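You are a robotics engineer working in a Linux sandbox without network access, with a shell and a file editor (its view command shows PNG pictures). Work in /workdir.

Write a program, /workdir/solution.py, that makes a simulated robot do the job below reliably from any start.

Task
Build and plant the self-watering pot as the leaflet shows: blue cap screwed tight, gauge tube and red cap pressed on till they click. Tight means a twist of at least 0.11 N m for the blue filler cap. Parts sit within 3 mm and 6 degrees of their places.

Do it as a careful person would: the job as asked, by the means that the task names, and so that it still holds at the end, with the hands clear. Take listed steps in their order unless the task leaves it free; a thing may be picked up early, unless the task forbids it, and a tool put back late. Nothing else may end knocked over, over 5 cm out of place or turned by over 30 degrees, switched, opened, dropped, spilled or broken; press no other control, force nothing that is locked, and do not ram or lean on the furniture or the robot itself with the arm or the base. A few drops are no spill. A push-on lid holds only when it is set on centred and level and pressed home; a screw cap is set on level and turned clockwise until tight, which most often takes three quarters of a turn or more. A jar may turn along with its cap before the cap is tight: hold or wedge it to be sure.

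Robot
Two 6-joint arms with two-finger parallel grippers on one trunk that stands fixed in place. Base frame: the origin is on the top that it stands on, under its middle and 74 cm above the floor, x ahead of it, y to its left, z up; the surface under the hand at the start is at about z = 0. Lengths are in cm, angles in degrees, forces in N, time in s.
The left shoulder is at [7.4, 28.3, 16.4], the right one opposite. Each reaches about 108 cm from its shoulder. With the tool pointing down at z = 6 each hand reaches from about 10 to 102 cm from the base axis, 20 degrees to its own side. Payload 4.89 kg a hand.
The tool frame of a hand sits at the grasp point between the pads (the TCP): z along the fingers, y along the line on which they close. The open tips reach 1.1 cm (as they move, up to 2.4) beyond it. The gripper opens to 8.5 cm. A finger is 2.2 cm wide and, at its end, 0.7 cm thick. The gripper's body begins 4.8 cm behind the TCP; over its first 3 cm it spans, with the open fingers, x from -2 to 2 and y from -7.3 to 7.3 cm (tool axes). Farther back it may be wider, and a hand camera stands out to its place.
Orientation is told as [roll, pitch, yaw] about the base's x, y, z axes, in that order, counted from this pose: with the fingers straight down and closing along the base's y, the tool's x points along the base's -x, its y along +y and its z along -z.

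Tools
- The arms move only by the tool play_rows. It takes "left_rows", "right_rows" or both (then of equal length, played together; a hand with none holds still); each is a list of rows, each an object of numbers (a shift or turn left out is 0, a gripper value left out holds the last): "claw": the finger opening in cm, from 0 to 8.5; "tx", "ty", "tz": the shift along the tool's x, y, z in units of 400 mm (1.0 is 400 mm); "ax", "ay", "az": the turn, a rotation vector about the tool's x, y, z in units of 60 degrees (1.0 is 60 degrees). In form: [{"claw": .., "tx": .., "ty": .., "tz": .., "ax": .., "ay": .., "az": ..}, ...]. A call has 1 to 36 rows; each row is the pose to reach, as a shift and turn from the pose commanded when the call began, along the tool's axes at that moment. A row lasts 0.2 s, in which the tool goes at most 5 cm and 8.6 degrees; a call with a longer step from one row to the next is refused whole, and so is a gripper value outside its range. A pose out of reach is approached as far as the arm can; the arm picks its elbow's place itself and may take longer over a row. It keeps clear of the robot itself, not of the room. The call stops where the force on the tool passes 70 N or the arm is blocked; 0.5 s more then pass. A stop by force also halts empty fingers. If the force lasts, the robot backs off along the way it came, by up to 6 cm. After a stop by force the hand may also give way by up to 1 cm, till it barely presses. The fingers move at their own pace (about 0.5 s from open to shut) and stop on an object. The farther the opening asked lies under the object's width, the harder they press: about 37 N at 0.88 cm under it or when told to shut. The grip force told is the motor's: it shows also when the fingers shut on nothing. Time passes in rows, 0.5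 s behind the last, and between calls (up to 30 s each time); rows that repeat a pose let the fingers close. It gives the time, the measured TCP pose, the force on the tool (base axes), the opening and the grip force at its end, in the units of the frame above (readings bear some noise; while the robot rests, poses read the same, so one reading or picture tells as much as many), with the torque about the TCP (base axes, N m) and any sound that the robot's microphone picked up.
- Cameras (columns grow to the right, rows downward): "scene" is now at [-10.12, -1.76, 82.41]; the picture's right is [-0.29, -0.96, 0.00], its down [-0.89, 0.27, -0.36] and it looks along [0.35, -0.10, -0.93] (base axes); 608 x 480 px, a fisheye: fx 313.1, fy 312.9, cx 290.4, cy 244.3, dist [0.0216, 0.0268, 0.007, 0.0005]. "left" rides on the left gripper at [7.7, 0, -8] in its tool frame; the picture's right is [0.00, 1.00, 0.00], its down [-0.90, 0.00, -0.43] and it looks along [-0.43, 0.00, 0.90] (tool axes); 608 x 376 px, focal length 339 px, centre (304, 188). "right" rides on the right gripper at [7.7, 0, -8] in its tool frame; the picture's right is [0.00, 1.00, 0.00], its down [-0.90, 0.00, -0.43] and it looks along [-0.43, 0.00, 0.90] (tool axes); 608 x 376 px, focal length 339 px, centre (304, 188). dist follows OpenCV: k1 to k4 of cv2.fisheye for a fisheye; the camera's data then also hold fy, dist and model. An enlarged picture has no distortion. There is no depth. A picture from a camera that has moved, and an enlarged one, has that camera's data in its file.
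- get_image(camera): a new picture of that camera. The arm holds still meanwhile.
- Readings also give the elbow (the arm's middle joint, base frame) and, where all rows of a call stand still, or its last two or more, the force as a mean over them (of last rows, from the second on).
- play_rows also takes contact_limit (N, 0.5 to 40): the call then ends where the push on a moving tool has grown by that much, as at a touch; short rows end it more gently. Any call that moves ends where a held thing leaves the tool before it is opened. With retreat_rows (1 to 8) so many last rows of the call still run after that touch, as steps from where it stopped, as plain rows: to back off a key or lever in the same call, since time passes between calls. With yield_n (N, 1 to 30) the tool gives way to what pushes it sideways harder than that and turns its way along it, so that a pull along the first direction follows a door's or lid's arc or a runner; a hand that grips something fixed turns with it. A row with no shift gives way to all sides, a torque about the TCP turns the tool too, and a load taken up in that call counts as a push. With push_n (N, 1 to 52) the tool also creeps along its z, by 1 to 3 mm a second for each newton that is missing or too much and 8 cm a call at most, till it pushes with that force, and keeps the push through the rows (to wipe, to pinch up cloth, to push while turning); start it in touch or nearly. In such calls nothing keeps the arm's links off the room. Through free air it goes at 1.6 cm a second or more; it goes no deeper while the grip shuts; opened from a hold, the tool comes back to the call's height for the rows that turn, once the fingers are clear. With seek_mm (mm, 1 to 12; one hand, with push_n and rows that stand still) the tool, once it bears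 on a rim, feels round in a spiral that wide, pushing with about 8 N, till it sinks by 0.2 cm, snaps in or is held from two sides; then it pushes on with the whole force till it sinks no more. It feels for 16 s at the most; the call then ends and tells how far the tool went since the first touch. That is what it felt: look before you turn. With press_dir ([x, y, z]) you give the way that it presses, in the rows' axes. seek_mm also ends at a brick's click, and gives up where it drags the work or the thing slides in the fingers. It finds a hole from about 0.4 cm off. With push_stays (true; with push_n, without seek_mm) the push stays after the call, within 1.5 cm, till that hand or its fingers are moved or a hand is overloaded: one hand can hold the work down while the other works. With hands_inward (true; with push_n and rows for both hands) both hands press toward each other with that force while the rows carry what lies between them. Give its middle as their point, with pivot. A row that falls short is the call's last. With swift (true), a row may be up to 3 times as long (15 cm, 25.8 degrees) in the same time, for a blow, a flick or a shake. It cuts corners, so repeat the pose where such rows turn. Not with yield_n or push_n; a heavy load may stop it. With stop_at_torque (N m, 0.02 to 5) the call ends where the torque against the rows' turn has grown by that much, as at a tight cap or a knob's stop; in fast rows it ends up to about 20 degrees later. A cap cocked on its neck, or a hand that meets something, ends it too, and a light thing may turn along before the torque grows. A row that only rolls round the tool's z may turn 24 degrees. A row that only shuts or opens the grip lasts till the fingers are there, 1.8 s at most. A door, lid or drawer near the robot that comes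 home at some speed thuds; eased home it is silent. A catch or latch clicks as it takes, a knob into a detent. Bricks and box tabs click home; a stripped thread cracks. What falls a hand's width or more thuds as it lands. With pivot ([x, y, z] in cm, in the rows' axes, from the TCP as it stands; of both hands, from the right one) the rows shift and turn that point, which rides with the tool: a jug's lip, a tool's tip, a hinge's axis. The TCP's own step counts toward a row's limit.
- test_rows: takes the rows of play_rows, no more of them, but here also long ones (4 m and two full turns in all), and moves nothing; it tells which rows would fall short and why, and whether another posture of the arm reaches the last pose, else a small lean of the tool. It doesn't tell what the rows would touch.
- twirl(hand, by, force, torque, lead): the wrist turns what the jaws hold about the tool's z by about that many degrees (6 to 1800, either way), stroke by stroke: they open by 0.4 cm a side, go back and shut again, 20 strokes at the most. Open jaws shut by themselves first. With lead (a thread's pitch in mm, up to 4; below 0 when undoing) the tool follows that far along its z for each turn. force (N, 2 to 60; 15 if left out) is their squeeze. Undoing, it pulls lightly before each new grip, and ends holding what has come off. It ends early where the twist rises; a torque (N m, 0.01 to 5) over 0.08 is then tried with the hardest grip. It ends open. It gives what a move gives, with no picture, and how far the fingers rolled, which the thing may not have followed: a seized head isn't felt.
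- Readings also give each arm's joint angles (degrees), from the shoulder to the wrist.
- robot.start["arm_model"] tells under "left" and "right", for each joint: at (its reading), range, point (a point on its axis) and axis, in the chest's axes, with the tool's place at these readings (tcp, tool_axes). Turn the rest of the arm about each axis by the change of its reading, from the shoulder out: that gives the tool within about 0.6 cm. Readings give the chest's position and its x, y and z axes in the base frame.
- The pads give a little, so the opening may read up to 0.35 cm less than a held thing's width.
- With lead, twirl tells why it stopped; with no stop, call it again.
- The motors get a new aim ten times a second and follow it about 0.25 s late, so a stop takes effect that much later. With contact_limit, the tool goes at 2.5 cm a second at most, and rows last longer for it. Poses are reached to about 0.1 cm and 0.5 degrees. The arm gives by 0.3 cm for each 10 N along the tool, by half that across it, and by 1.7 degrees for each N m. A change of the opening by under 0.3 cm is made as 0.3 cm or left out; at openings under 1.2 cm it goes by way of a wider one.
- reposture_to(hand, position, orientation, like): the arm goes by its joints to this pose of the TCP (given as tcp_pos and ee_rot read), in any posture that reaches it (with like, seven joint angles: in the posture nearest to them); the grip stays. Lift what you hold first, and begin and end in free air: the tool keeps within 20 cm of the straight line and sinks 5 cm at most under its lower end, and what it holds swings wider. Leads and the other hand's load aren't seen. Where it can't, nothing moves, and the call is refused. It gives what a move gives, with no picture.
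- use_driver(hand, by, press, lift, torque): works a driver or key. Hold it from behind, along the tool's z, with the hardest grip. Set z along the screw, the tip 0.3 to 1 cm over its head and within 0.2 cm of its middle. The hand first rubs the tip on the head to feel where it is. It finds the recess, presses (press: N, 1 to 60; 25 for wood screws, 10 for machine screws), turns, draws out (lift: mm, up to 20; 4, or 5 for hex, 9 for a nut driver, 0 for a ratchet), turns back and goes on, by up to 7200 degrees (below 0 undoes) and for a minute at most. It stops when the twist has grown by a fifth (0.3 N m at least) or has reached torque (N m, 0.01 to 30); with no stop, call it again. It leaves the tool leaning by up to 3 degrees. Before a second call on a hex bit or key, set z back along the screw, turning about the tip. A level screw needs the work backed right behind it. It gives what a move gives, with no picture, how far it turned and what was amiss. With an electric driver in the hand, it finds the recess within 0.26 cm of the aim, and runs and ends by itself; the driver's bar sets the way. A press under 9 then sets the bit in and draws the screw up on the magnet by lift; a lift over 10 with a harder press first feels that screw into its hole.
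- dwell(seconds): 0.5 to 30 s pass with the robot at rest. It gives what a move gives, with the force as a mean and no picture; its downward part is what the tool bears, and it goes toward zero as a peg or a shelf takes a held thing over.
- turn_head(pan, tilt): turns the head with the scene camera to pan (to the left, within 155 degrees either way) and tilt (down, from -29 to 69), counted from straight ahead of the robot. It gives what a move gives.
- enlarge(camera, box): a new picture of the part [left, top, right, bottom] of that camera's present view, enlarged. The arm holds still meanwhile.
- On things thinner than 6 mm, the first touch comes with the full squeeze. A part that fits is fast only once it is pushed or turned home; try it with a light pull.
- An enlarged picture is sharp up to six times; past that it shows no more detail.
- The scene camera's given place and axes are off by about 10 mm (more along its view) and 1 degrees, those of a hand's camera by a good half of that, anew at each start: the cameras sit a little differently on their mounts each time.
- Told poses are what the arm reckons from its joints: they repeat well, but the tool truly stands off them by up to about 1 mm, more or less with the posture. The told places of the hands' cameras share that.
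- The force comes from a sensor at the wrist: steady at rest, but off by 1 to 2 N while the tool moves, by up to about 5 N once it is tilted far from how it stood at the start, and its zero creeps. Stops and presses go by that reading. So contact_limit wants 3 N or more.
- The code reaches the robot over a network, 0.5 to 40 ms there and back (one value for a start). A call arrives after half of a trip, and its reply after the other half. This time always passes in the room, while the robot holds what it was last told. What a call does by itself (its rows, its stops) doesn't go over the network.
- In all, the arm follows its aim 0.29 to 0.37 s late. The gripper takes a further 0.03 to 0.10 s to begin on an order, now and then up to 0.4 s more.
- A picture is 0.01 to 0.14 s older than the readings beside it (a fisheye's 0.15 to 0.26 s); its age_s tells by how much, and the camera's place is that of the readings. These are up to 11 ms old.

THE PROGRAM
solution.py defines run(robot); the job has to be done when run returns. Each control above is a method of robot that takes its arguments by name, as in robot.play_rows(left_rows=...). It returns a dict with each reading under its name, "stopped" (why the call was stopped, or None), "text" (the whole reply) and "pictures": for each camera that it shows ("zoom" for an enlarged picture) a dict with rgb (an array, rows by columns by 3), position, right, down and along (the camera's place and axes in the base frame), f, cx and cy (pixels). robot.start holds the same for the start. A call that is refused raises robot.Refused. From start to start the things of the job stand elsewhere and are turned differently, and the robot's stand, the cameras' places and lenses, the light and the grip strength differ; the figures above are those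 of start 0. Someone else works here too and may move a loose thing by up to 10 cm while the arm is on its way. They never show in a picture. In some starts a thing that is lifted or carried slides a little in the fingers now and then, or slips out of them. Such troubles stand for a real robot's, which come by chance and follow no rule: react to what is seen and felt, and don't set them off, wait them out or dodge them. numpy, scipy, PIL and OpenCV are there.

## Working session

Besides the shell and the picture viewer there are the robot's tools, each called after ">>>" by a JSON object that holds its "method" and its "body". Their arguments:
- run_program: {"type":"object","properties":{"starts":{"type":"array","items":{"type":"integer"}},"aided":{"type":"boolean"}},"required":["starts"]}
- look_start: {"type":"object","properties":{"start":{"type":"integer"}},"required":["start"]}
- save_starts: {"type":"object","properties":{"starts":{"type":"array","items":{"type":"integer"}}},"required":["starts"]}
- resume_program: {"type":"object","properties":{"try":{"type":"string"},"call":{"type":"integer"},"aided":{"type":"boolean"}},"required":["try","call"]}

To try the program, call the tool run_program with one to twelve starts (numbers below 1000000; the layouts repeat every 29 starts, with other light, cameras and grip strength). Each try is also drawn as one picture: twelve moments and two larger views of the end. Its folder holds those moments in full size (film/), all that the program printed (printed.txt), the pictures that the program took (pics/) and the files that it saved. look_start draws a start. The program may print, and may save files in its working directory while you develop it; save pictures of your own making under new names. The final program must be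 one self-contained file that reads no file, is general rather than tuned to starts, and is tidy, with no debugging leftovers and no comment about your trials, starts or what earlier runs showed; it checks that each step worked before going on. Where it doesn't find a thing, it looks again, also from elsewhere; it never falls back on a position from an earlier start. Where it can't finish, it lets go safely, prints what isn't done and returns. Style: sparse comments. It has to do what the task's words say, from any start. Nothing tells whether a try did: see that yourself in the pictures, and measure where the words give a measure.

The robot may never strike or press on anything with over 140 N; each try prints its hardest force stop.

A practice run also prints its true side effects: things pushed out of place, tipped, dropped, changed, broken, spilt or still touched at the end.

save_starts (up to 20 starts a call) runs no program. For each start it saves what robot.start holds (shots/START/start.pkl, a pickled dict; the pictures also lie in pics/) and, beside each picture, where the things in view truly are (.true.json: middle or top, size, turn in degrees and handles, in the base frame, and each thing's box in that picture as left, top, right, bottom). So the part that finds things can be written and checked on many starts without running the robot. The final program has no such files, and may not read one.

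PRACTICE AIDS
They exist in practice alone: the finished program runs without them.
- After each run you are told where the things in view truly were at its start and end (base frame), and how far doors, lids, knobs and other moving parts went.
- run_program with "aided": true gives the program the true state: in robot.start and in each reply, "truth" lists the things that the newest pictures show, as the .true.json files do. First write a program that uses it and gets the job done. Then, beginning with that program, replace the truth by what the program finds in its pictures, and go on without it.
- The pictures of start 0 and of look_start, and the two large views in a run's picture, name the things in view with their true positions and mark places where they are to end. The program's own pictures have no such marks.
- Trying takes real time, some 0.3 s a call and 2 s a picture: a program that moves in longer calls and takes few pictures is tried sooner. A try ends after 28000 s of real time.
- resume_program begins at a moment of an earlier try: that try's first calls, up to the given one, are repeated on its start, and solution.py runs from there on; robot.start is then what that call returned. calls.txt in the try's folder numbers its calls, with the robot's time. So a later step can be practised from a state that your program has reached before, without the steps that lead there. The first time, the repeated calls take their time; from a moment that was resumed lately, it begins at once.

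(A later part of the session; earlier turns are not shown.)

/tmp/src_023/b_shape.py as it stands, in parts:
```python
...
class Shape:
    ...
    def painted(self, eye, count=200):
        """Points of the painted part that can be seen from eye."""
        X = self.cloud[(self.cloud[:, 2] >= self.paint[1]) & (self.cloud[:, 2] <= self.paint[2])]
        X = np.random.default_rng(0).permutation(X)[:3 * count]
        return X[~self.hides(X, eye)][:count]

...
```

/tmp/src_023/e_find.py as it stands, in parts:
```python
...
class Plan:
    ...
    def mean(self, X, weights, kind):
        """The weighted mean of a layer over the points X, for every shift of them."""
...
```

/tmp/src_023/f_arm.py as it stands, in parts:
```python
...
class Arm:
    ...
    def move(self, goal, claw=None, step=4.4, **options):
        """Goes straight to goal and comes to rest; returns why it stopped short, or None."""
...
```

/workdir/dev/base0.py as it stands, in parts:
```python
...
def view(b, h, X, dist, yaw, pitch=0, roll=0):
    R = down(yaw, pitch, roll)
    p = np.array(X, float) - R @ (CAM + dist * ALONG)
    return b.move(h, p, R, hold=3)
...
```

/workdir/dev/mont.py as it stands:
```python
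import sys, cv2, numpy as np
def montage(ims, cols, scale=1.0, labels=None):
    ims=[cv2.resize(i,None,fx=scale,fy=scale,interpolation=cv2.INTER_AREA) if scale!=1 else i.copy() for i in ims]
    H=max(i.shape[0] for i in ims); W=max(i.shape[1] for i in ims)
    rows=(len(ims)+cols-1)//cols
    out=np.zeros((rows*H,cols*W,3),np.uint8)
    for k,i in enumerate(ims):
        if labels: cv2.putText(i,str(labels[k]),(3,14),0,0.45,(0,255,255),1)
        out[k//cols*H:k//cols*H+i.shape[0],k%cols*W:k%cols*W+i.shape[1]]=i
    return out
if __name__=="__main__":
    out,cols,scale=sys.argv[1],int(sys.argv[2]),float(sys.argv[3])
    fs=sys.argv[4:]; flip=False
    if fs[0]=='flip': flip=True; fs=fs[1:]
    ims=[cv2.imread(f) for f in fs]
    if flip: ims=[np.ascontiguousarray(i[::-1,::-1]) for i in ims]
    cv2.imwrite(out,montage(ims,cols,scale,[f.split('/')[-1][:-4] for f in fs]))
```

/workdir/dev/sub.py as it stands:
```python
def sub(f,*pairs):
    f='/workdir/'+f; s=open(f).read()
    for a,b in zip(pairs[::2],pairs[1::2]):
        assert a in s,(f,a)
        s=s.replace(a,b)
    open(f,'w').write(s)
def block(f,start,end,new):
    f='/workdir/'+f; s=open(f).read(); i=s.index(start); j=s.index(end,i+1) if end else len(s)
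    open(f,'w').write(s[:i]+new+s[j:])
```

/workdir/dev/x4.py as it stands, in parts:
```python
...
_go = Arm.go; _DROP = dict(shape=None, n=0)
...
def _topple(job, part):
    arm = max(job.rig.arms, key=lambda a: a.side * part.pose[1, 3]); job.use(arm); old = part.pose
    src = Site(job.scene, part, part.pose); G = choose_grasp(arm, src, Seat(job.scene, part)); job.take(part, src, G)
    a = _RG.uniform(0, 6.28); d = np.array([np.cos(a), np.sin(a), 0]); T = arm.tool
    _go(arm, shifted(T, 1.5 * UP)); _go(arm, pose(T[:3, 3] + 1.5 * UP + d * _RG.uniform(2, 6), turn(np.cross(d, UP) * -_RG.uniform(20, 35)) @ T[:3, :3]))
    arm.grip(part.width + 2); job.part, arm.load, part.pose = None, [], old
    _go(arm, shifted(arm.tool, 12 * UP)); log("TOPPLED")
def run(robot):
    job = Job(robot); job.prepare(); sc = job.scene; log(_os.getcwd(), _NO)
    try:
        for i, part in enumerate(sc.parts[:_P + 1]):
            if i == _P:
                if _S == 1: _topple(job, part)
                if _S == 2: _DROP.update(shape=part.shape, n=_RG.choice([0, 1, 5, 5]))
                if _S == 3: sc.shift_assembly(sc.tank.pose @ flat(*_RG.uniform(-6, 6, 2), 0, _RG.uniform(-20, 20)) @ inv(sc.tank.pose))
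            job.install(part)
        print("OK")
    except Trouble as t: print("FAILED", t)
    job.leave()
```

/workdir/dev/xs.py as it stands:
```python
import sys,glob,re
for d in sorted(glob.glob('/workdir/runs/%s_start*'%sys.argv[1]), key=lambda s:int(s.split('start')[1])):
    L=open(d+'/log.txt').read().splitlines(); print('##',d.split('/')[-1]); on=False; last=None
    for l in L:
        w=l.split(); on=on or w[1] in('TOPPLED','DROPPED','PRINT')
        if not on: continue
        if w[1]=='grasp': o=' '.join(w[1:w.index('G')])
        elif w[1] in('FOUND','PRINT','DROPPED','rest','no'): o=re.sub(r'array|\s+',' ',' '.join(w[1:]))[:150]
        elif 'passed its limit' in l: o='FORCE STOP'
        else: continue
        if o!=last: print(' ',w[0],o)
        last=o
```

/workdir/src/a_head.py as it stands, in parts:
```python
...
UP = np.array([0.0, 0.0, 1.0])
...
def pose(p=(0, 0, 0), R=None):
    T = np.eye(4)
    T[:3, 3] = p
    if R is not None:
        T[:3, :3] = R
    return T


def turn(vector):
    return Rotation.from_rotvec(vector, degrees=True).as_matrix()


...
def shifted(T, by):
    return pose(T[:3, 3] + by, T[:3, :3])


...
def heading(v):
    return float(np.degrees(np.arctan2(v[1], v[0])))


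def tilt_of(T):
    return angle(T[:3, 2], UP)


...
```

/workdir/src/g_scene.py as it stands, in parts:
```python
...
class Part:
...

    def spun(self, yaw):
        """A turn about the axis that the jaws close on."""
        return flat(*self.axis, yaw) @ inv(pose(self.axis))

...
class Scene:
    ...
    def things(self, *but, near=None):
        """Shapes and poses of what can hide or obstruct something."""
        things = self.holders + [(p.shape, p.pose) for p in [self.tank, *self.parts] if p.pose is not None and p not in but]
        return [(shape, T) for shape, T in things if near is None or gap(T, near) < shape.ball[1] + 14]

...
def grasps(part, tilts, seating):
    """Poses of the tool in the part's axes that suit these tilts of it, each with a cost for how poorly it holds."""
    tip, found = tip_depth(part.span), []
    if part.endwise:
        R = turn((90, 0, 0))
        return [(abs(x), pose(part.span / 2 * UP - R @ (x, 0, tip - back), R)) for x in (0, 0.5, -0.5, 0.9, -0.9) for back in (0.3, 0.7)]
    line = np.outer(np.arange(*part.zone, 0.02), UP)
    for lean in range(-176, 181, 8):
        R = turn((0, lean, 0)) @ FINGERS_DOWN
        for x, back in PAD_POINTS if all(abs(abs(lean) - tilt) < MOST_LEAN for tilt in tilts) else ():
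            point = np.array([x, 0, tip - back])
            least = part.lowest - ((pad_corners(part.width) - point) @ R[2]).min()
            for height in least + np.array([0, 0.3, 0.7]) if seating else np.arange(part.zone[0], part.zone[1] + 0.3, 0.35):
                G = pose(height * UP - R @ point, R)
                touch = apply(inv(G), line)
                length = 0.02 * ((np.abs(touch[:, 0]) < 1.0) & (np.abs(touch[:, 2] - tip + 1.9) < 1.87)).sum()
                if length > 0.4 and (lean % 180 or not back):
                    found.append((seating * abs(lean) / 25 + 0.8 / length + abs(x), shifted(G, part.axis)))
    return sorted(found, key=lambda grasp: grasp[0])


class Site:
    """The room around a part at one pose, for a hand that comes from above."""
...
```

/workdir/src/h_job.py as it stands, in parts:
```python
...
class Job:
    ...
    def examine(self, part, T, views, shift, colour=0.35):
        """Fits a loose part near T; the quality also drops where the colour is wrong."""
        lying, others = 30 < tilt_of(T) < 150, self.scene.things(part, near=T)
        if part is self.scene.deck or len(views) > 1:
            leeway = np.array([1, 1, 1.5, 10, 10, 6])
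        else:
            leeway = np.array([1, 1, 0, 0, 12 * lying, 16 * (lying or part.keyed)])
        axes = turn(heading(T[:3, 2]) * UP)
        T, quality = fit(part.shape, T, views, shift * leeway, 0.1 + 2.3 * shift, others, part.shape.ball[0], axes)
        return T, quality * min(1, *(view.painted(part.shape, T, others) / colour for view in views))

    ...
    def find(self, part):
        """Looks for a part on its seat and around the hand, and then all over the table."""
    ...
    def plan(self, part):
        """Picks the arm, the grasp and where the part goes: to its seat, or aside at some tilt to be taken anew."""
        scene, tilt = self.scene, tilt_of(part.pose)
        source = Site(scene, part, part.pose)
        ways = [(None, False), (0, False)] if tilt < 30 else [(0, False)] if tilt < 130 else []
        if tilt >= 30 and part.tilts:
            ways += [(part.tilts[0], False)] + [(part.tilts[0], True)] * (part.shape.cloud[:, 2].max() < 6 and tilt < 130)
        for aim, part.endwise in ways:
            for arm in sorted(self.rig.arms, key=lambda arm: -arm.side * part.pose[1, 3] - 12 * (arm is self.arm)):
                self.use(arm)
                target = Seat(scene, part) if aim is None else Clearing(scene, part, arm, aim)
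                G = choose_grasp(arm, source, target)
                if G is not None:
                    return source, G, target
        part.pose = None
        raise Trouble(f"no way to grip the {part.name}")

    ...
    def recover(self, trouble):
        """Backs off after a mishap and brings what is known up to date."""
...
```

```bash
cd /workdir; python3 dev/mont.py /tmp/m.jpg 2 1 runs/024_start28012/ov/{154,158,171,185}.jpg
```

```text
(no output)
```

View /tmp/m.jpg

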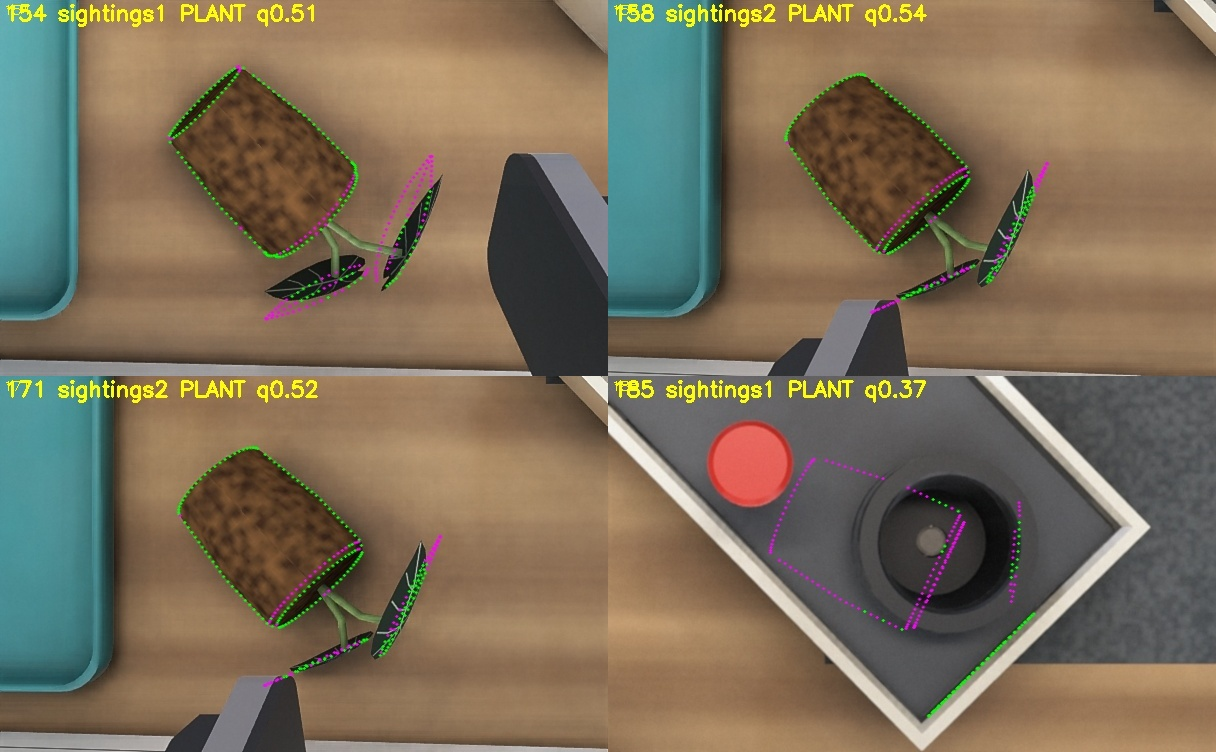

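```bash
cd /workdir; python3 - <<'E'
exec(open('/workdir/dev/sub.py').read())
block('src/h_job.py','''        lying, others = 30 < tilt_of(T)''','''        axes = turn(heading(T[:3, 2]) * UP)''','''        lying, others = 30 < tilt_of(T) < 150, self.scene.things(part, near=T)
        if part is self.scene.deck or len(views) > 1:
            leeway = np.array([1, 1, 1.5, 10, 10, 6])
        else:
            leeway = np.array([1, 1, 0, 0, 12 * lying, 16 * (lying or part.keyed)])
        leeway[3] += 60 * (lying and part.keyed)
''')
sub('src/h_job.py','return T, quality * min(1, *(view.painted(part.shape, T, others) / colour for view in views))',
 'return T, quality * min(1, np.mean([view.painted(part.shape, T, others) for view in views]) / colour)')
block('src/h_job.py','''        scene, tilt = self.scene, tilt_of(part.pose)
        source''','''            for arm in sorted(self.rig.arms, key=lambda arm: -arm.side''','''        scene, source = self.scene, Site(self.scene, part, part.pose)
        for aim, endwise in part.ways():
            part.endwise = endwise
''')
sub('src/h_job.py','"""Picks the arm, the grasp and where the part goes: to its seat, or aside at some tilt to be taken anew."""','"""Picks the arm, the grasp and where the part goes."""')
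sub('src/g_scene.py','''    def spun(self, yaw):''','''    def ways(self):
        """Its next moves, best first: the tilt to set it aside at (None: onto its seat) and whether endwise."""
        tilt = tilt_of(self.pose)
        if tilt < 30:
            return [(None, False), (0, False)]
        sideways = [(side, endwise) for side in self.tilts[:1] for endwise in (False, True)]
        return [(0, False), *sideways] if tilt < 130 else sideways[:1]

    def spun(self, yaw):''',
'''        return [(abs(x), pose(part.span / 2 * UP - R @ (x, 0, tip - back), R)) for x in (0, 0.5, -0.5, 0.9, -0.9) for back in (0.3, 0.7)]
''','''        return [(abs(x), pose(part.span / 2 * UP - R @ (x, 0, tip - back), R))
                for x in (0, 0.5, -0.5, 0.9, -0.9) for back in (0.3, 0.7) if part.span < 6]
''')
sub('dev/x4.py','''                if _S == 1: _topple(job, part)
''','''                for _ in range(3 * (_S == 1)):
                    try: _topple(job, part); break
                    except Lost as t: job.recover(t); job.find(part); break
''','''_go(arm, shifted(T, 1.5 * UP)); _go(arm, pose(''','''_go(arm, shifted(T, 1.5 * UP)); arm.move(pose(''')
E
dev/build.sh dev/trace.py dev/x1.py dev/x4.py
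```

```text
1640 solution.py
```

>>> {"method": "run_program", "body": {"starts": [28012,11006,13002,13008,14007,15009,16010,17011,30013,33017], "aided": true}}

```text
start 28012: the program ran to its end; ended at 705 s after 427 calls; force stops 0; side effects: none; picture: runs/025_start28012/film.png
truly, at the start (base frame, cm): pot tank middle [31.0, 2.7, 2.8], turned -135.0 degrees; grey deck middle [43.0, 35.0, 2.1], turned -131.0 degrees; green strainer middle [33.7, -32.8, 2.1], turned 54.0 degrees; black inner pot middle [41.0, -21.0, 2.6], turned -90.0 degrees; baby alocasia middle [40.3, -31.0, 4.5], turned -90.0 degrees; blue filler cap middle [23.3, -43.7, 1.2], turned -86.0 degrees; red gauge cap middle [30.7, -21.7, 1.1], turned 85.0 degrees; self-watering pot leaflet middle [61.2, -0.6, 13.3], turned -91.0 degrees; teal planter tray middle [35.0, -26.0, 0.8], turned -90.0 degrees; blue planter tray middle [35.0, 32.0, 0.8], turned -90.0 degrees
truly, at the end (base frame, cm): pot tank middle [31.0, 2.7, 2.8], turned -135.0 degrees; clay wick middle [33.9, 5.5, 2.2], turned -76.0 degrees; yellow float middle [31.6, -0.8, 4.6], turned -154.0 degrees; grey deck middle [31.1, 2.8, 5.5], turned -136.0 degrees; black inner pot middle [33.9, 5.5, 5.3], turned -60.0 degrees; baby alocasia middle [34.2, 5.2, 7.7], turned -136.0 degrees; blue filler cap middle [26.0, 0.6, 6.4], turned 79.0 degrees; clear gauge tube middle [31.6, -0.6, 7.6], turned -135.0 degrees; red gauge cap middle [31.6, -0.6, 10.0], turned 133.0 degrees
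plant: slipped
OK

start 11006: the program ran to its end; ended at 393 s after 201 calls; force stops 0; side effects: none; picture: runs/025_start11006/film.png
truly, at the start (base frame, cm): pot tank middle [38.6, -1.4, 2.8], turned 120.0 degrees; grey deck middle [38.0, 23.0, 2.2], turned 107.0 degrees; green strainer middle [30.2, -16.1, 2.1], turned -80.0 degrees; black inner pot middle [41.0, -21.0, 2.6], turned -90.0 degrees; baby alocasia middle [40.3, -31.0, 4.5], turned -90.0 degrees; blue filler cap middle [25.8, -8.6, 1.2], turned 130.0 degrees; clear gauge tube middle [28.0, 25.5, 2.9], turned -90.0 degrees; red gauge cap middle [31.0, -30.9, 1.1], turned -108.0 degrees; self-watering pot leaflet middle [60.8, 0.6, 13.3], turned -90.0 degrees; blue planter tray middle [35.0, 32.0, 0.8], turned -90.0 degrees; teal planter tray middle [35.0, -26.0, 0.8], turned -90.0 degrees
truly, at the end (base frame, cm): pot tank middle [38.6, -1.4, 2.8], turned 120.0 degrees; clay wick middle [40.7, -4.9, 2.2], turned -90.0 degrees; yellow float middle [37.3, 31.2, 1.2], turned -81.0 degrees; grey deck middle [37.9, 22.6, 2.2], turned 106.0 degrees; green strainer middle [30.2, -16.1, 2.1], turned -80.0 degrees; black inner pot middle [41.0, -21.0, 2.6], turned -90.0 degrees; baby alocasia middle [40.3, -31.0, 4.5], turned -90.0 degrees; blue filler cap middle [25.8, -8.6, 1.2], turned 130.0 degrees; clear gauge tube middle [28.0, 25.5, 2.9], turned -90.0 degrees; red gauge cap middle [31.0, -30.9, 1.1], turned -108.0 degrees
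float: the float is not where it was
float: the float is not where it was
float: no way to grip the float
float: no way to grip the float
float: no way to grip the float
FAILED the float would not go on

start 13002: the program ran to its end; ended at 377 s after 264 calls; force stops 0; side effects: none; picture: runs/025_start13002/film.png
truly, at the start (base frame, cm): pot tank middle [35.5, -5.3, 2.8], turned -38.0 degrees; grey deck middle [39.2, 31.1, 2.0], turned 167.0 degrees; green strainer middle [28.2, -33.0, 2.1], turned 163.0 degrees; black inner pot middle [41.0, -26.0, 2.6], turned -90.0 degrees; baby alocasia middle [40.3, -36.0, 4.5], turned -90.0 degrees; blue filler cap middle [34.5, -26.4, 1.6], turned 104.0 degrees; clear gauge tube middle [28.0, 20.5, 2.9], turned -90.0 degrees; red gauge cap middle [23.5, -39.9, 1.1], turned -20.0 degrees; self-watering pot leaflet middle [60.7, -6.2, 13.3], turned -89.0 degrees; teal planter tray middle [35.0, -31.0, 0.8], turned -90.0 degrees; tube plug middle [54.3, -62.0, 0.7], turned 90.0 degrees; tube plug middle [54.3, -63.9, 0.7], turned 90.0 degrees; tube plug middle [54.3, -65.8, 0.7], turned 90.0 degrees; tube plug middle [54.3, -67.7, 0.7], turned 90.0 degrees; tube plug middle [54.3, -69.6, 0.7], turned 90.0 degrees; blue planter tray middle [35.0, 27.0, 0.8], turned -90.0 degrees
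truly, at the end (base frame, cm): pot tank middle [35.5, -5.3, 2.8], turned -38.0 degrees; clay wick middle [32.3, -2.9, 2.2], turned -173.0 degrees; grey deck middle [35.5, -5.3, 5.5], turned -38.0 degrees; green strainer middle [38.4, -10.0, 5.6], turned 128.0 degrees; black inner pot middle [41.0, -26.0, 2.6], turned -90.0 degrees; baby alocasia middle [40.3, -36.0, 4.5], turned -90.0 degrees; blue filler cap middle [34.5, -26.4, 1.6], turned 104.0 degrees; clear gauge tube middle [28.0, 20.5, 2.9], turned -90.0 degrees; red gauge cap middle [23.5, -39.9, 1.1], turned -20.0 degrees
strainer: the strainer is not where it was
OK

start 13008: the program ran to its end; ended at 296 s after 212 calls; force stops 0; side effects: none; picture: runs/025_start13008/film.png
truly, at the start (base frame, cm): pot tank middle [29.8, 0.4, 2.8], turned 7.0 degrees; grey deck middle [47.5, 34.4, 2.2], turned -58.0 degrees; green strainer middle [34.3, -16.4, 2.1], turned 81.0 degrees; black inner pot middle [41.0, -21.0, 2.6], turned -90.0 degrees; baby alocasia middle [40.3, -31.0, 4.5], turned -90.0 degrees; blue filler cap middle [29.6, -44.8, 1.2], turned 14.0 degrees; clear gauge tube middle [28.0, 25.5, 2.9], turned -90.0 degrees; red gauge cap middle [26.3, -10.4, 0.7], turned 21.0 degrees; self-watering pot leaflet middle [60.5, 3.0, 13.3], turned -90.0 degrees; blue planter tray middle [35.0, 32.0, 0.8], turned -90.0 degrees; teal planter tray middle [35.0, -26.0, 0.8], turned -90.0 degrees
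truly, at the end (base frame, cm): pot tank middle [29.8, 0.4, 2.8], turned 7.0 degrees; clay wick middle [25.9, -0.2, 2.2], turned 172.0 degrees; yellow float middle [31.5, 3.3, 4.6], turned -132.0 degrees; grey deck middle [29.8, 0.4, 5.5], turned 7.0 degrees; green strainer middle [35.3, -0.9, 5.6], turned 125.0 degrees; black inner pot middle [41.0, -21.0, 2.6], turned -90.0 degrees; baby alocasia middle [40.3, -31.0, 4.5], turned -90.0 degrees; blue filler cap middle [29.6, -44.8, 1.2], turned 14.0 degrees; red gauge cap middle [26.3, -10.4, 0.7], turned 21.0 degrees
strainer: the strainer is not where it was
OK

start 14007: the program ran to its end; ended at 527 s after 294 calls; force stops 0; side effects: none; picture: runs/025_start14007/film.png
truly, at the start (base frame, cm): pot tank middle [39.6, 7.2, 2.8], turned 155.0 degrees; grey deck middle [39.5, 25.2, 2.1], turned -97.0 degrees; green strainer middle [25.6, -31.2, 2.1], turned 73.0 degrees; black inner pot middle [40.5, -21.9, 2.6], turned -92.0 degrees; baby alocasia middle [39.5, -31.8, 4.5], turned -92.0 degrees; blue filler cap middle [24.3, -9.6, 1.2], turned -23.0 degrees; red gauge cap middle [34.3, -21.1, 1.1], turned -79.0 degrees; self-watering pot leaflet middle [61.3, -2.1, 13.3], turned -88.0 degrees; blue planter tray middle [35.0, 32.0, 0.8], turned -90.0 degrees; teal planter tray middle [34.3, -26.7, 0.8], turned -92.0 degrees
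truly, at the end (base frame, cm): pot tank middle [39.6, 7.2, 2.8], turned 155.0 degrees; clay wick middle [43.3, 5.5, 2.2], turned -70.0 degrees; yellow float middle [36.6, 5.5, 4.6], turned -148.0 degrees; grey deck middle [39.6, 7.2, 5.5], turned 154.0 degrees; black inner pot middle [40.5, -21.9, 2.6], turned -92.0 degrees; baby alocasia middle [39.5, -31.8, 4.5], turned -92.0 degrees; blue filler cap middle [35.8, 11.3, 6.4], turned 72.0 degrees; clear gauge tube middle [28.0, 25.5, 2.9], turned -90.0 degrees; red gauge cap middle [34.3, -21.1, 1.1], turned -79.0 degrees
blue cap: the blue cap is not where it was
OK

start 15009: the program ran to its end; ended at 677 s after 472 calls; force stops 0; side effects: none; picture: runs/025_start15009/film.png
truly, at the start (base frame, cm): pot tank middle [29.8, 0.4, 2.8], turned 7.0 degrees; grey deck middle [47.5, 34.4, 2.2], turned -58.0 degrees; green strainer middle [34.3, -16.4, 2.1], turned 81.0 degrees; black inner pot middle [41.0, -21.0, 2.6], turned -90.0 degrees; baby alocasia middle [40.3, -31.0, 4.5], turned -90.0 degrees; blue filler cap middle [29.7, -44.8, 1.2], turned 14.0 degrees; red gauge cap middle [26.3, -10.4, 0.7], turned 21.0 degrees; self-watering pot leaflet middle [60.5, 3.0, 13.3], turned -90.0 degrees; teal planter tray middle [35.0, -26.0, 0.8], turned -90.0 degrees; blue planter tray middle [35.0, 32.0, 0.8], turned -90.0 degrees
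truly, at the end (base frame, cm): pot tank middle [29.9, 0.4, 2.8], turned 7.0 degrees; clay wick middle [25.9, -0.2, 2.2], turned -113.0 degrees; yellow float middle [31.5, 3.4, 4.6], turned -147.0 degrees; grey deck middle [30.0, 0.5, 5.5], turned 7.0 degrees; black inner pot middle [41.0, -21.0, 2.6], turned -90.0 degrees; baby alocasia middle [40.3, -31.0, 4.5], turned -90.0 degrees; blue filler cap middle [35.4, -0.8, 6.4], turned 174.0 degrees; clear gauge tube middle [27.2, 27.6, 2.2], turned 147.0 degrees; red gauge cap middle [26.3, -10.4, 0.7], turned 21.0 degrees
gauge tube: the gauge tube is not where it was
gauge tube: the gauge tube was not found
gauge tube: the gauge tube was not found
gauge tube: the gauge tube was not found
FAILED the gauge tube would not go on

start 16010: the program ran to its end; ended at 525 s after 308 calls; force stops 0; side effects: none; picture: runs/025_start16010/film.png
truly, at the start (base frame, cm): pot tank middle [38.1, -2.2, 2.8], turned -95.0 degrees; grey deck middle [40.3, 26.2, 2.1], turned -40.0 degrees; green strainer middle [26.1, -9.7, 1.7], turned -32.0 degrees; black inner pot middle [41.0, -21.0, 2.6], turned -90.0 degrees; baby alocasia middle [40.3, -31.0, 4.5], turned -90.0 degrees; blue filler cap middle [27.6, -24.6, 1.6], turned -105.0 degrees; clear gauge tube middle [28.0, 25.5, 2.9], turned -90.0 degrees; red gauge cap middle [32.8, -45.0, 0.7], turned 83.0 degrees; self-watering pot leaflet middle [60.5, 3.0, 13.3], turned -90.0 degrees; teal planter tray middle [35.0, -26.0, 0.8], turned -90.0 degrees; blue planter tray middle [35.0, 32.0, 0.8], turned -90.0 degrees; tube plug middle [54.3, -57.0, 0.7], turned 90.0 degrees; tube plug middle [54.3, -58.9, 0.7], turned 90.0 degrees
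truly, at the end (base frame, cm): pot tank middle [38.1, -2.1, 2.8], turned -95.0 degrees; clay wick middle [38.5, 1.9, 2.2], turned -80.0 degrees; yellow float middle [40.8, -4.4, 4.6], turned -143.0 degrees; grey deck middle [38.2, -2.1, 5.5], turned -95.0 degrees; black inner pot middle [41.0, -21.0, 2.6], turned -90.0 degrees; baby alocasia middle [40.3, -31.0, 4.5], turned -90.0 degrees; blue filler cap middle [35.8, -7.1, 6.4], turned -107.0 degrees; clear gauge tube middle [40.9, -4.3, 7.6], turned -109.0 degrees; red gauge cap middle [40.9, -4.3, 10.0], turned -171.0 degrees
OK

start 17011: the program ran to its end; ended at 331 s after 203 calls; force stops 0; side effects: none; picture: runs/025_start17011/film.png
truly, at the start (base frame, cm): pot tank middle [24.7, 0.4, 2.8], turned 96.0 degrees; yellow float middle [22.7, 30.6, 4.2], turned -89.0 degrees; grey deck middle [42.6, 33.4, 2.2], turned 177.0 degrees; green strainer middle [20.0, -44.8, 1.7], turned 150.0 degrees; black inner pot middle [36.0, -21.0, 2.6], turned -90.0 degrees; baby alocasia middle [35.3, -31.0, 4.5], turned -90.0 degrees; blue filler cap middle [28.2, -15.3, 1.6], turned -137.0 degrees; clear gauge tube middle [22.8, 24.1, 2.9], turned -89.0 degrees; self-watering pot leaflet middle [56.4, 3.5, 13.3], turned -91.0 degrees; teal planter tray middle [30.0, -26.0, 0.8], turned -90.0 degrees; tube plug middle [49.3, -57.0, 0.7], turned 90.0 degrees; tube plug middle [49.3, -58.9, 0.7], turned 90.0 degrees; tube plug middle [49.3, -60.8, 0.7], turned 90.0 degrees; tube plug middle [49.3, -62.7, 0.7], turned 90.0 degrees; blue planter tray middle [29.7, 30.8, 0.8], turned -89.0 degrees
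truly, at the end (base frame, cm): pot tank middle [24.7, 0.4, 2.8], turned 96.0 degrees; clay wick middle [25.1, -3.5, 2.2], turned -112.0 degrees; yellow float middle [21.7, 2.1, 4.6], turned -157.0 degrees; grey deck middle [33.6, 29.6, 1.7], turned -178.0 degrees; green strainer middle [20.0, -44.8, 1.7], turned 150.0 degrees; black inner pot middle [36.0, -21.0, 2.6], turned -90.0 degrees; baby alocasia middle [35.3, -31.0, 4.5], turned -90.0 degrees; blue filler cap middle [28.2, -15.3, 1.6], turned -137.0 degrees; clear gauge tube middle [22.8, 24.1, 2.9], turned -89.0 degrees; red gauge cap middle [29.9, -25.1, 1.1], turned 9.0 degrees
deck: the tank is not where it was
deck: the tank is not where it was
deck: the tank is not where it was
deck: the tank is not where it was
deck: the tank is not where it was
deck: the tank is not where it was
deck: the tank is not where it was
deck: the tank is not where it was
deck: the tank is not where it was
FAILED the tank was not found

start 30013: the program ran to its end; ended at 132 s after 100 calls; force stops 0; side effects: none; picture: runs/025_start30013/film.png
truly, at the start (base frame, cm): pot tank middle [31.0, 2.7, 2.8], turned -135.0 degrees; yellow float middle [28.0, 32.0, 4.2], turned -90.0 degrees; grey deck middle [43.0, 35.0, 2.1], turned -131.0 degrees; green strainer middle [33.7, -32.8, 2.1], turned 54.0 degrees; black inner pot middle [41.0, -21.0, 2.6], turned -90.0 degrees; baby alocasia middle [40.3, -31.0, 4.5], turned -90.0 degrees; blue filler cap middle [23.3, -43.7, 1.2], turned -86.0 degrees; clear gauge tube middle [28.0, 25.5, 2.9], turned -90.0 degrees; red gauge cap middle [30.7, -21.7, 1.1], turned 85.0 degrees; self-watering pot leaflet middle [61.2, -0.7, 13.3], turned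 -91.0 degrees; teal planter tray middle [35.0, -26.0, 0.8], turned -90.0 degrees; blue planter tray middle [35.0, 32.0, 0.8], turned -90.0 degrees
truly, at the end (base frame, cm): pot tank middle [31.0, 2.7, 2.8], turned -135.0 degrees; clay wick middle [33.9, 5.5, 2.2], turned -151.0 degrees; yellow float middle [28.0, 32.0, 4.2], turned -90.0 degrees; grey deck middle [43.0, 35.0, 2.1], turned -131.0 degrees; green strainer middle [33.7, -32.8, 2.1], turned 54.0 degrees; black inner pot middle [41.0, -21.0, 2.6], turned -90.0 degrees; baby alocasia middle [40.3, -31.0, 4.5], turned -90.0 degrees; blue filler cap middle [23.3, -43.7, 1.2], turned -86.0 degrees; clear gauge tube middle [28.0, 25.5, 2.9], turned -90.0 degrees; red gauge cap middle [30.7, -21.7, 1.1], turned 85.0 degrees
wick: the tank is not where it was
OK

start 33017: the program ran to its end; ended at 492 s after 302 calls; force stops 0; side effects: none; picture: runs/025_start33017/film.png
truly, at the start (base frame, cm): pot tank middle [38.6, -1.4, 2.8], turned 120.0 degrees; yellow float middle [28.0, 32.0, 4.2], turned -90.0 degrees; grey deck middle [38.0, 23.0, 2.2], turned 107.0 degrees; green strainer middle [30.2, -16.1, 2.1], turned -80.0 degrees; black inner pot middle [41.0, -21.0, 2.6], turned -90.0 degrees; baby alocasia middle [40.3, -31.0, 4.5], turned -90.0 degrees; blue filler cap middle [25.8, -8.6, 1.2], turned 130.0 degrees; red gauge cap middle [31.0, -30.9, 1.1], turned -108.0 degrees; self-watering pot leaflet middle [60.8, 0.6, 13.3], turned -90.0 degrees; blue planter tray middle [35.0, 32.0, 0.8], turned -90.0 degrees; teal planter tray middle [35.0, -26.0, 0.8], turned -90.0 degrees; tube plug middle [54.3, -57.0, 0.7], turned 90.0 degrees
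truly, at the end (base frame, cm): pot tank middle [38.6, -1.4, 2.8], turned 120.0 degrees; clay wick middle [40.7, -4.9, 2.2], turned -104.0 degrees; yellow float middle [35.3, -1.2, 4.6], turned -153.0 degrees; grey deck middle [38.6, -1.4, 5.5], turned 120.0 degrees; green strainer middle [37.7, 4.1, 5.6], turned -89.0 degrees; black inner pot middle [41.0, -21.0, 2.6], turned -90.0 degrees; baby alocasia middle [40.3, -31.0, 4.5], turned -90.0 degrees; blue filler cap middle [25.8, -8.6, 1.2], turned 130.0 degrees; clear gauge tube middle [28.0, 25.5, 2.9], turned -90.0 degrees; red gauge cap middle [31.0, -30.9, 1.1], turned -108.0 degrees
wick: the wick is not where it was
wick: the right hand did not get there (out of reach)
wick: no way to grip the wick
strainer: the strainer is not where it was
strainer: the tank is not where it was
OK
```

```bash
cd /workdir; sed -n '/== deck/,$p' runs/025_start17011/log.txt | cut -c1-170 | head -24; echo; sed -n '1,/== float/p' runs/025_start33017/log.txt | grep -vE "note_|survey1 (DECK|POT|PLANT|BLUE|RED|STR|TUBE|FLOAT)" | cut -c1-200 | head -50
```

```text
 153.0 == deck
 153.0 grasp deck left Seat 1>0 lean 1 yaw -3 twist -10 room 0.20 G [-3.2  -0.    2.45] 0.9s
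 160.6 #62 refit1 DECK q0.80 p0.64 n491 at [42.64 33.37  1.86] d [0.04 0.04 0.11] r [ 0.3 -0.2 -0.2] t1
 168.8   l play_rows {'contact_limit': 5} tcp [45.78 33.2   4.37] F [ 0.2 -0.1  0.5] M [-0.01  0.03 -0.02] w 6.66 
 168.8 #63 refit1 DECK q0.77 p0.57 n448 at [42.67 33.36  1.85] d [ 0.03 -0.01 -0.01] r [-0.1 -0.2 -0. ] t1
 171.6   grip 4.60 -> 5.79 30.7 F [ 0.1 -0.1  0.3]
 173.8 #64 check_hold DECK q0.77 p0.55 n439 at [42.66 33.4   3.69] d [0.01 0.01 0.  ] r [-0.   0.3 -0.1] t1
 179.3 #65 track_assembly ? q0.00 p1.00 n0 at [24.71  0.4   0.  ] d [0. 0. 0.] r [0. 0. 0.] t0
 179.3 PRINT deck: the tank is not where it was
 191.4 #66 track_assembly ? q0.00 p1.00 n0 at [ 38.11 -26.37   0.  ] d [0. 0. 0.] r [0. 0. 0.] t0
 191.4 PRINT deck: the tank is not where it was
 207.5 #67 track_assembly ? q0.00 p1.00 n0 at [ 37.74 -19.43   0.  ] d [0. 0. 0.] r [0. 0. 0.] t0
 207.5 PRINT deck: the tank is not where it was
 219.7 #68 track_assembly ? q0.00 p1.00 n0 at [ 38.1  -26.33   0.  ] d [0. 0. 0.] r [0. 0. 0.] t0
 219.7 PRINT deck: the tank is not where it was
 232.0 #69 track_assembly ? q0.00 p1.00 n0 at [ 38.08 -26.23   0.  ] d [0. 0. 0.] r [0. 0. 0.] t0
 232.0 PRINT deck: the tank is not where it was
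 248.3 #70 track_assembly ? q0.00 p1.00 n0 at [ 37.78 -19.43   0.  ] d [0. 0. 0.] r [0. 0. 0.] t0
 248.3 PRINT deck: the tank is not where it was
 264.1 #71 track_assembly ? q0.00 p1.00 n0 at [ 37.78 -19.43   0.  ] d [0. 0. 0.] r [0. 0. 0.] t0
 264.1 PRINT deck: the tank is not where it was
 279.9 #72 track_assembly ? q0.00 p1.00 n0 at [ 37.94 -19.35   0.  ] d [0. 0. 0.] r [0. 0. 0.] t0
 279.9 PRINT deck: the tank is not where it was
 295.9 #73 track_assembly ? q0.00 p1.00 n0 at [ 37.91 -19.26   0.  ] d [0. 0. 0.] r [0. 0. 0.] t0

  30.4 camera [-0.37 -0.28 -0.24] [ 0.17  0.62 -0.01] tank [38.53 -1.38] 120.4 misfit 0.025
  34.9 #24 survey1 WICK q0.44 p0.79 n93 at [27.94 37.97  0.4 ] d [-0.01  0.   -0.  ] r [0. 0. 0.] t0
  34.9 #25 survey1 WICK q0.48 p0.79 n93 at [27.94 37.97  0.4 ] d [ 0.   -0.05  0.  ] r [0. 0. 0.] t0
  34.9 #26 survey1 WICK q0.05 p0.83 n53 at [31.54  1.36  0.  ] d [0.5  0.14 0.  ] r [0. 0. 0.] t0
  69.5 camera [-0.28 -0.7   0.5 ] [-0.1   0.73  0.17] tank [38.65 -1.38] 120.5 misfit 0.029
  74.1 #40 survey1 WICK q0.78 p0.79 n77 at [30.01  5.53 -0.  ] d [-0.11  0.04  0.  ] r [0. 0. 0.] t0
  74.1 /workdir/runs/025_start33017 33017
  74.1 == wick
  74.1 grasp wick right Seat 0>0 lean 8 yaw 120 twist 68 room 0.87 G [-0.17  0.3   3.83] 1.9s
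  86.9 #41 refit1 WICK q0.17 p0.59 n30 at [30.42  5.01 -0.  ] d [ 0.41 -0.52  0.  ] r [0. 0. 0.] t0
  86.9 PRINT wick: the wick is not where it was
  95.6 #42 sightings1 WICK q0.67 p0.65 n72 at [38.72  6.85  0.8 ] d [-0.12 -0.02  0.  ] r [0. 0. 0.] t0
  95.6 #43 sightings1 WICK q0.28 p0.70 n33 at [31.47  2.57  0.8 ] d [ 0.14 -0.11  0.  ] r [0. 0. 0.] t0
  95.6 #44 sightings1 WICK q0.27 p0.44 n12 at [ 40.47 -11.86  -0.  ] d [0.01 0.03 0.  ] r [0. 0. 0.] t0
  95.6 #45 sightings1 WICK q0.41 p0.57 n157 at [33.3  -0.48  1.44] d [ 0.04 -0.11  0.14] r [-4.8 -2.8  0.4] t96
  95.6 #46 sightings1 WICK q0.00 p0.50 n3 at [40.01  8.88  0.5 ] d [0. 0. 0.] r [ 0. -0. -0.] t90
  95.6 #47 sightings1 WICK q0.00 p1.00 n0 at [ 39.5  -10.92   0.5 ] d [0. 0. 0.] r [0. 0. 0.] t90
  95.6 #48 sightings1 WICK q0.43 p0.70 n110 at [34.22  4.17  1.31] d [-0.05 -0.08  0.01] r [ 0.2 -0.4  0.6] t90
  95.6 #49 sightings1 WICK q0.68 p0.53 n89 at [29.92  2.85  1.32] d [0.05 0.   0.02] r [-0.5  0.8  0.4] t91
 100.4 #50 sightings2 WICK q0.43 p0.59 n84 at [29.92  2.88  1.84] d [-0.    0.03  0.51] r [ 0.2 -0.4 -0.1] t90
 103.6 #51 sightings2 WICK q0.51 p0.83 n23 at [38.53  6.83  1.43] d [-0.19 -0.01  0.63] r [-0.   2.5  0. ] t3
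 106.6 #52 sightings2 WICK q0.28 p0.45 n129 at [34.19  4.2   1.81] d [-0.03  0.03  0.5 ] r [-0.1  0.2 -0. ] t90
 108.2 #53 sightings2 WICK q0.50 p0.91 n50 at [33.32 -0.55  0.9 ] d [ 0.02 -0.07 -0.54] r [-0.5 -0.5 -0.6] t96
 111.4 #54 sightings1 WICK q0.77 p0.67 n157 at [28.03 38.13  0.4 ] d [ 0.08  0.17 -0.  ] r [0. 0. 0.] t0
 111.4 #55 sightings1 WICK q0.76 p0.69 n157 at [28.03 38.13  0.4 ] d [-0.08  0.06  0.  ] r [0. 0. 0.] t0
 111.4 #56 sightings1 WICK q0.30 p0.74 n141 at [32.19  1.57  0.8 ] d [-0.06  0.15  0.  ] r [0. 0. 0.] t0
 111.4 #57 sightings1 WICK q0.00 p1.00 n0 at [ 39.88 -11.69  -0.  ] d [0. 0. 0.] r [0. 0. 0.] t0
 111.4 #58 sightings1 WICK q0.12 p0.90 n15 at [39.25  6.85  0.8 ] d [-0.04 -0.13  0.  ] r [0. 0. 0.] t0
 111.4 #59 sightings1 WICK q0.20 p0.47 n20 at [40.88  6.12 -0.  ] d [-0.13 -0.07  0.  ] r [0. 0. 0.] t0
 111.4 #60 sightings1 WICK q0.75 p0.55 n30 at [ 42.58 -12.88   0.5 ] d [-0.02  0.    0.  ] r [ 0.  -0.   0.4] t90
 111.4 #61 sightings1 WICK q0.00 p1.00 n0 at [ 44.61 -11.75   0.5 ] d [0. 0. 0.] r [0. 0. 0.] t90
 111.4 #62 sightings1 WICK q0.41 p0.55 n94 at [33.27 -0.24  1.31] d [ 0.19 -0.2   0.01] r [-0.3 -0.1  0.4] t90
 111.4 #63 sightings1 WICK q0.24 p0.88 n177 at [38.6   1.03  1.29] d [-0.22 -0.14 -0.01] r [-0.   0.4  1.1] t90
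 111.4 #64 sightings1 WICK q0.00 p1.00 n0 at [41.58  4.48  0.5 ] d [0. 0. 0.] r [0. 0. 0.] t90
 116.2   r play_rows {} tcp [30.14 36.44 24.83] F [ 0.4 -0.2  0.1] M [0.01 0.06 0.01] w 8.53  right hand out of reach, approached as far as the arm can: row 7 (row 7: joint 3 at its end (1 is at the s
 117.1   r play_rows {} tcp [30.12 36.61 24.69] F [ 0.1 -0.2  0.2] M [ 0.01 -0.01  0.01] w 8.53  right hand out of reach, approached as far as the arm can: row 1 (row 1: joint 3 at its end (1 is at th
 118.0   r play_rows {} tcp [30.18 36.74 24.57] F [-0.4 -0.3  0.6] M [ 0.03 -0.08  0.01] w 8.53  right hand out of reach, approached as far as the arm can: row 1 (row 1: joint 3 at its end (1 is at th
 118.8   r play_rows {} tcp [30.18 36.98 24.48] F [ 0.1 -0.3  0.2] M [ 0.02 -0.01  0.02] w 8.53  right hand out of reach, approached as far as the arm can: row 1 (row 1: joint 3 at its end (1 is at th
 119.7   r play_rows {} tcp [30.14 37.16 24.31] F [ 0.2 -0.2  0. ] M [0.   0.03 0.02] w 8.53  right hand out of reach, approached as far as the arm can: row 1 (row 1: joint 3 at its end (1 is at the s
 120.5   r play_rows {} tcp [30.09 37.36 24.17] F [ 0.3 -0.4  0.4] M [0.03 0.   0.01] w 8.53  right hand out of reach, approached as far as the arm can: row 1 (row 1: joint 3 at its end (1 is at the s
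 120.5 FOUND wick (array([38.53,  6.83,  2.83]), 0) TRUE [28.0, 38.0, 1.8] yaw -90.0 tilt 0 z [0.4, 3.2]
 120.5 PRINT wick: the right hand did not get there (out of reach)
 121.8   r play_rows {} tcp [30.   37.17 25.09] F [ 0.4 -0.3 -0.1] M [ 0.02  0.05 -0.02] w 8.53  right hand out of reach, approached as far as the arm can: row 3 (row 3: joint 3 at its end (1 is at th
 123.1   r play_rows {} tcp [29.97 37.06 25.75] F [-0.1 -0.1 -0.1] M [ 0.    0.   -0.02] w 8.53  right hand out of reach, approached as far as the arm can: row 3 (row 3: joint 3 at its end (1 is at th
 124.1   r play_rows {} tcp [29.93 36.99 26.09] F [ 0.   0.  -0.2] M [-0.01  0.    0.  ] w 8.53  right hand out of reach, approached as far as the arm can: row 2 (row 2: joint 3 at its end (1 is at th
 125.2   r play_rows {} tcp [29.91 36.93 26.38] F [ 0.3  0.  -0.4] M [-0.01  0.05  0.  ] w 8.53  right hand out of reach, approached as far as the arm can: row 2 (row 2: joint 3 at its end (1 is at th
 126.1   r play_rows {} tcp [29.89 36.81 26.59] F [-0.1  0.4  0. ] M [-0.07 -0.01  0.03] w 8.53  right hand out of reach, approached as far as the arm can: row 1 (row 1: joint 3 at its end (1 is at th
 127.0   r play_rows {} tcp [29.88 36.83 26.68] F [-0.2 -0.2  0.2] M [ 0.01 -0.05  0.01] w 8.53  right hand out of reach, approached as far as the arm can: row 1 (row 1: joint 3 at its end (1 is at th
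 132.9 no grasp left wick
 141.7 no grasp right wick
```

```bash
cd /workdir; python3 dev/xs.py 025 | cut -c1-150 | awk '/start(11006|15009|28012|14007|13002|13008)/{p=1} /start(16010|17011|30013|33017)/{p=0} p' ; sed -n '/159.6 FOUND/,/no way/p' runs/025_start11006/log.txt | grep -v sightings1 | cut -c1-170 | head; ls runs/025_start15009/pics | tail -150 | head -3
```

```text
## 025_start11006
  144.0 grasp float left Seat 0>0 lean 8 yaw 15 twist 5 room 1.00
  147.0 PRINT float: the float is not where it was
  158.0 FOUND float ( ([37.3 , 32.08, 1.22]), 90) TRUE [37.3, 32.1, 1.2] yaw -90.0 tilt 90 z [0.2, 2.1]
  158.0 no grasp left float
  165.6 no grasp right float
  171.0 grasp float left Clearing 90>92 lean 16 yaw 1 twist -21 room 0.20
  198.8 PRINT float: the float is not where it was
  211.9 FOUND float ( ([37.3 , 31.2 , 1.16]), 90) TRUE [37.3, 31.2, 1.2] yaw -81.0 tilt 90 z [0.2, 2.1]
  211.9 no grasp left float
  219.6 no grasp right float
  225.4 no grasp left float
  235.7 no grasp right float
  251.2 no grasp left float
  252.5 no grasp right float
  252.5 PRINT float: no way to grip the float
  282.8 FOUND float ( ([37.29, 31.16, 1.2 ]), 91) TRUE [37.3, 31.2, 1.2] yaw -81.0 tilt 90 z [0.2, 2.1]
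  282.8 no grasp left float
  289.6 no grasp right float
  294.2 no grasp left float
  304.1 no grasp right float
  320.5 no grasp left float
  321.8 no grasp right float
  321.8 PRINT float: no way to grip the float
  352.2 FOUND float ( ([37.32, 31.16, 1.21]), 90) TRUE [37.3, 31.2, 1.2] yaw -81.0 tilt 90 z [0.2, 2.1]
  352.2 no grasp left float
  358.9 no grasp right float
  363.8 no grasp left float
  374.2 no grasp right float
  390.2 no grasp left float
  391.5 no grasp right float
  391.5 PRINT float: no way to grip the float
  391.5 PRINT FAILED the float would not go on
## 025_start13002
  277.1 grasp strainer right Seat 0>0 lean 0 yaw -15 twist -3 room 1.00
  280.1 PRINT strainer: the strainer is not where it was
  293.9 FOUND strainer ( ([ 29.83, -33.92, 1.34]), 80) TRUE [29.9, -34.0, 1.4] yaw -161.0 tilt 81 z [-0.2, 2.9]
  293.9 grasp strainer right Clearing 80>0 lean 24 yaw -29 twist -10 room 0.60
  329.9 grasp strainer right Seat 0>0 lean 8 yaw -16 twist -3 room 1.00
  367.9 rest strainer -0.05
  371.9 PRINT OK
## 025_start13008
  233.9 grasp strainer right Seat 0>0 lean 0 yaw 15 twist -7 room 1.00
  237.8 PRINT strainer: the strainer is not where it was
  252.1 FOUND strainer ( ([ 33.09, -19.54, 2.04]), 0) TRUE [33.0, -19.5, 2.1] yaw 88.0 tilt 0 z [0.4, 3.7]
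  252.1 grasp strainer right Seat 0>0 lean 0 yaw 15 twist -2 room 1.00
  285.5 rest strainer 0.02
  289.3 PRINT OK
## 025_start14007
  268.4 grasp blue cap right Seat 0>0 lean 0 yaw 45 twist 6 room 1.00
  273.8 PRINT blue cap: the blue cap is not where it was
  289.7 FOUND blue cap ( ([27.44, -4.68, 1.14]), 179) TRUE [27.5, -4.7, 1.2] yaw -58.0 tilt 180 z [0.0, 2.3]
  289.7 grasp blue cap right Clearing 179>90 lean 37 yaw 45 twist 5 room 0.78
  327.4 grasp blue cap right Clearing 90>0 lean 42 yaw 135 twist 157 room 0.79
  367.2 grasp blue cap right Seat 0>0 lean 8 yaw -76 twist -86 room 1.00
  404.1 rest blue cap 0.57
  520.4 PRINT OK
## 025_start15009
  451.3 grasp gauge tube left Seat 0>0 lean 0 yaw -15 twist -7 room 1.00
  455.5 PRINT gauge tube: the gauge tube is not where it was
  535.7 FOUND gauge tube None TRUE [27.2, 27.6, 2.2] yaw 147.0 tilt 115 z [0.1, 4.3]
  535.7 PRINT gauge tube: the gauge tube was not found
  608.3 FOUND gauge tube None TRUE [27.2, 27.6, 2.2] yaw 147.0 tilt 115 z [0.1, 4.3]
  608.3 PRINT gauge tube: the gauge tube was not found
  669.3 FOUND gauge tube None TRUE [27.2, 27.6, 2.2] yaw 147.0 tilt 115 z [0.1, 4.3]
  669.3 PRINT gauge tube: the gauge tube was not found
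  669.3 PRINT FAILED the gauge tube would not go on
## 025_start28012
  596.1 DROPPED at [ 36.91 -12.32 18.45]
  596.1 PRINT plant: slipped
  614.3 FOUND plant ( ([39.97, -4.08, 1.89]), 84) TRUE [40.0, -4.0, 1.9] yaw -14.0 tilt 84 z [-2.5, 6.2]
  614.3 grasp plant right Clearing 84>0 lean 41 yaw 92 twist 53 room 0.51
  654.3 grasp plant right Seat 0>0 lean 0 yaw 45 twist 44 room 0.71
  693.2 rest plant -0.06
  697.6 PRINT OK
420_zoom.json
420_zoom.png
421_zoom.json
```

```bash
cd /workdir; sed -n '/171.0 grasp/,/198.8 PRINT/p' runs/025_start11006/log.txt | cut -c1-230; n=$(sed -n '/171.0 grasp/,/198.8 PRINT/p' runs/025_start11006/log.txt | grep -o '#[0-9]*' | tr -d '#' | awk '{printf "runs/025_start11006/ov/%03d.jpg ",$1}'); python3 dev/mont.py /tmp/m.jpg 3 .7 $n runs/025_start15009/pics/420_zoom.png $(ls runs/025_start15009/pics/*_left.png | tail -8 | head -2)
```

```text
 171.0 grasp float left Clearing 90>92 lean 16 yaw 1 twist -21 room 0.20 G [-2.34  0.63  3.75] 11.3s
 186.8 #56 refit1 FLOAT q0.75 p0.57 n264 at [33.51 32.11  1.2 ] d [-0.04  0.02 -0.01] r [-0.  -0.2  0.1] t90
 195.9   l play_rows {'contact_limit': 5} tcp [37.29 32.79  3.53] F [-1.1  1.6  1.1] M [-0.2  -0.13  0.04] w 1.44 
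 195.9 #57 refit1 FLOAT q0.78 p0.46 n251 at [33.51 32.09  1.21] d [-0.01 -0.02  0.01] r [ 0.   0.1 -0.1] t90
 198.8   grip 0.00 -> 0.0 30.2 F [-0.8  0.7  1.5]
 198.8 PRINT float: the float is not where it was
```

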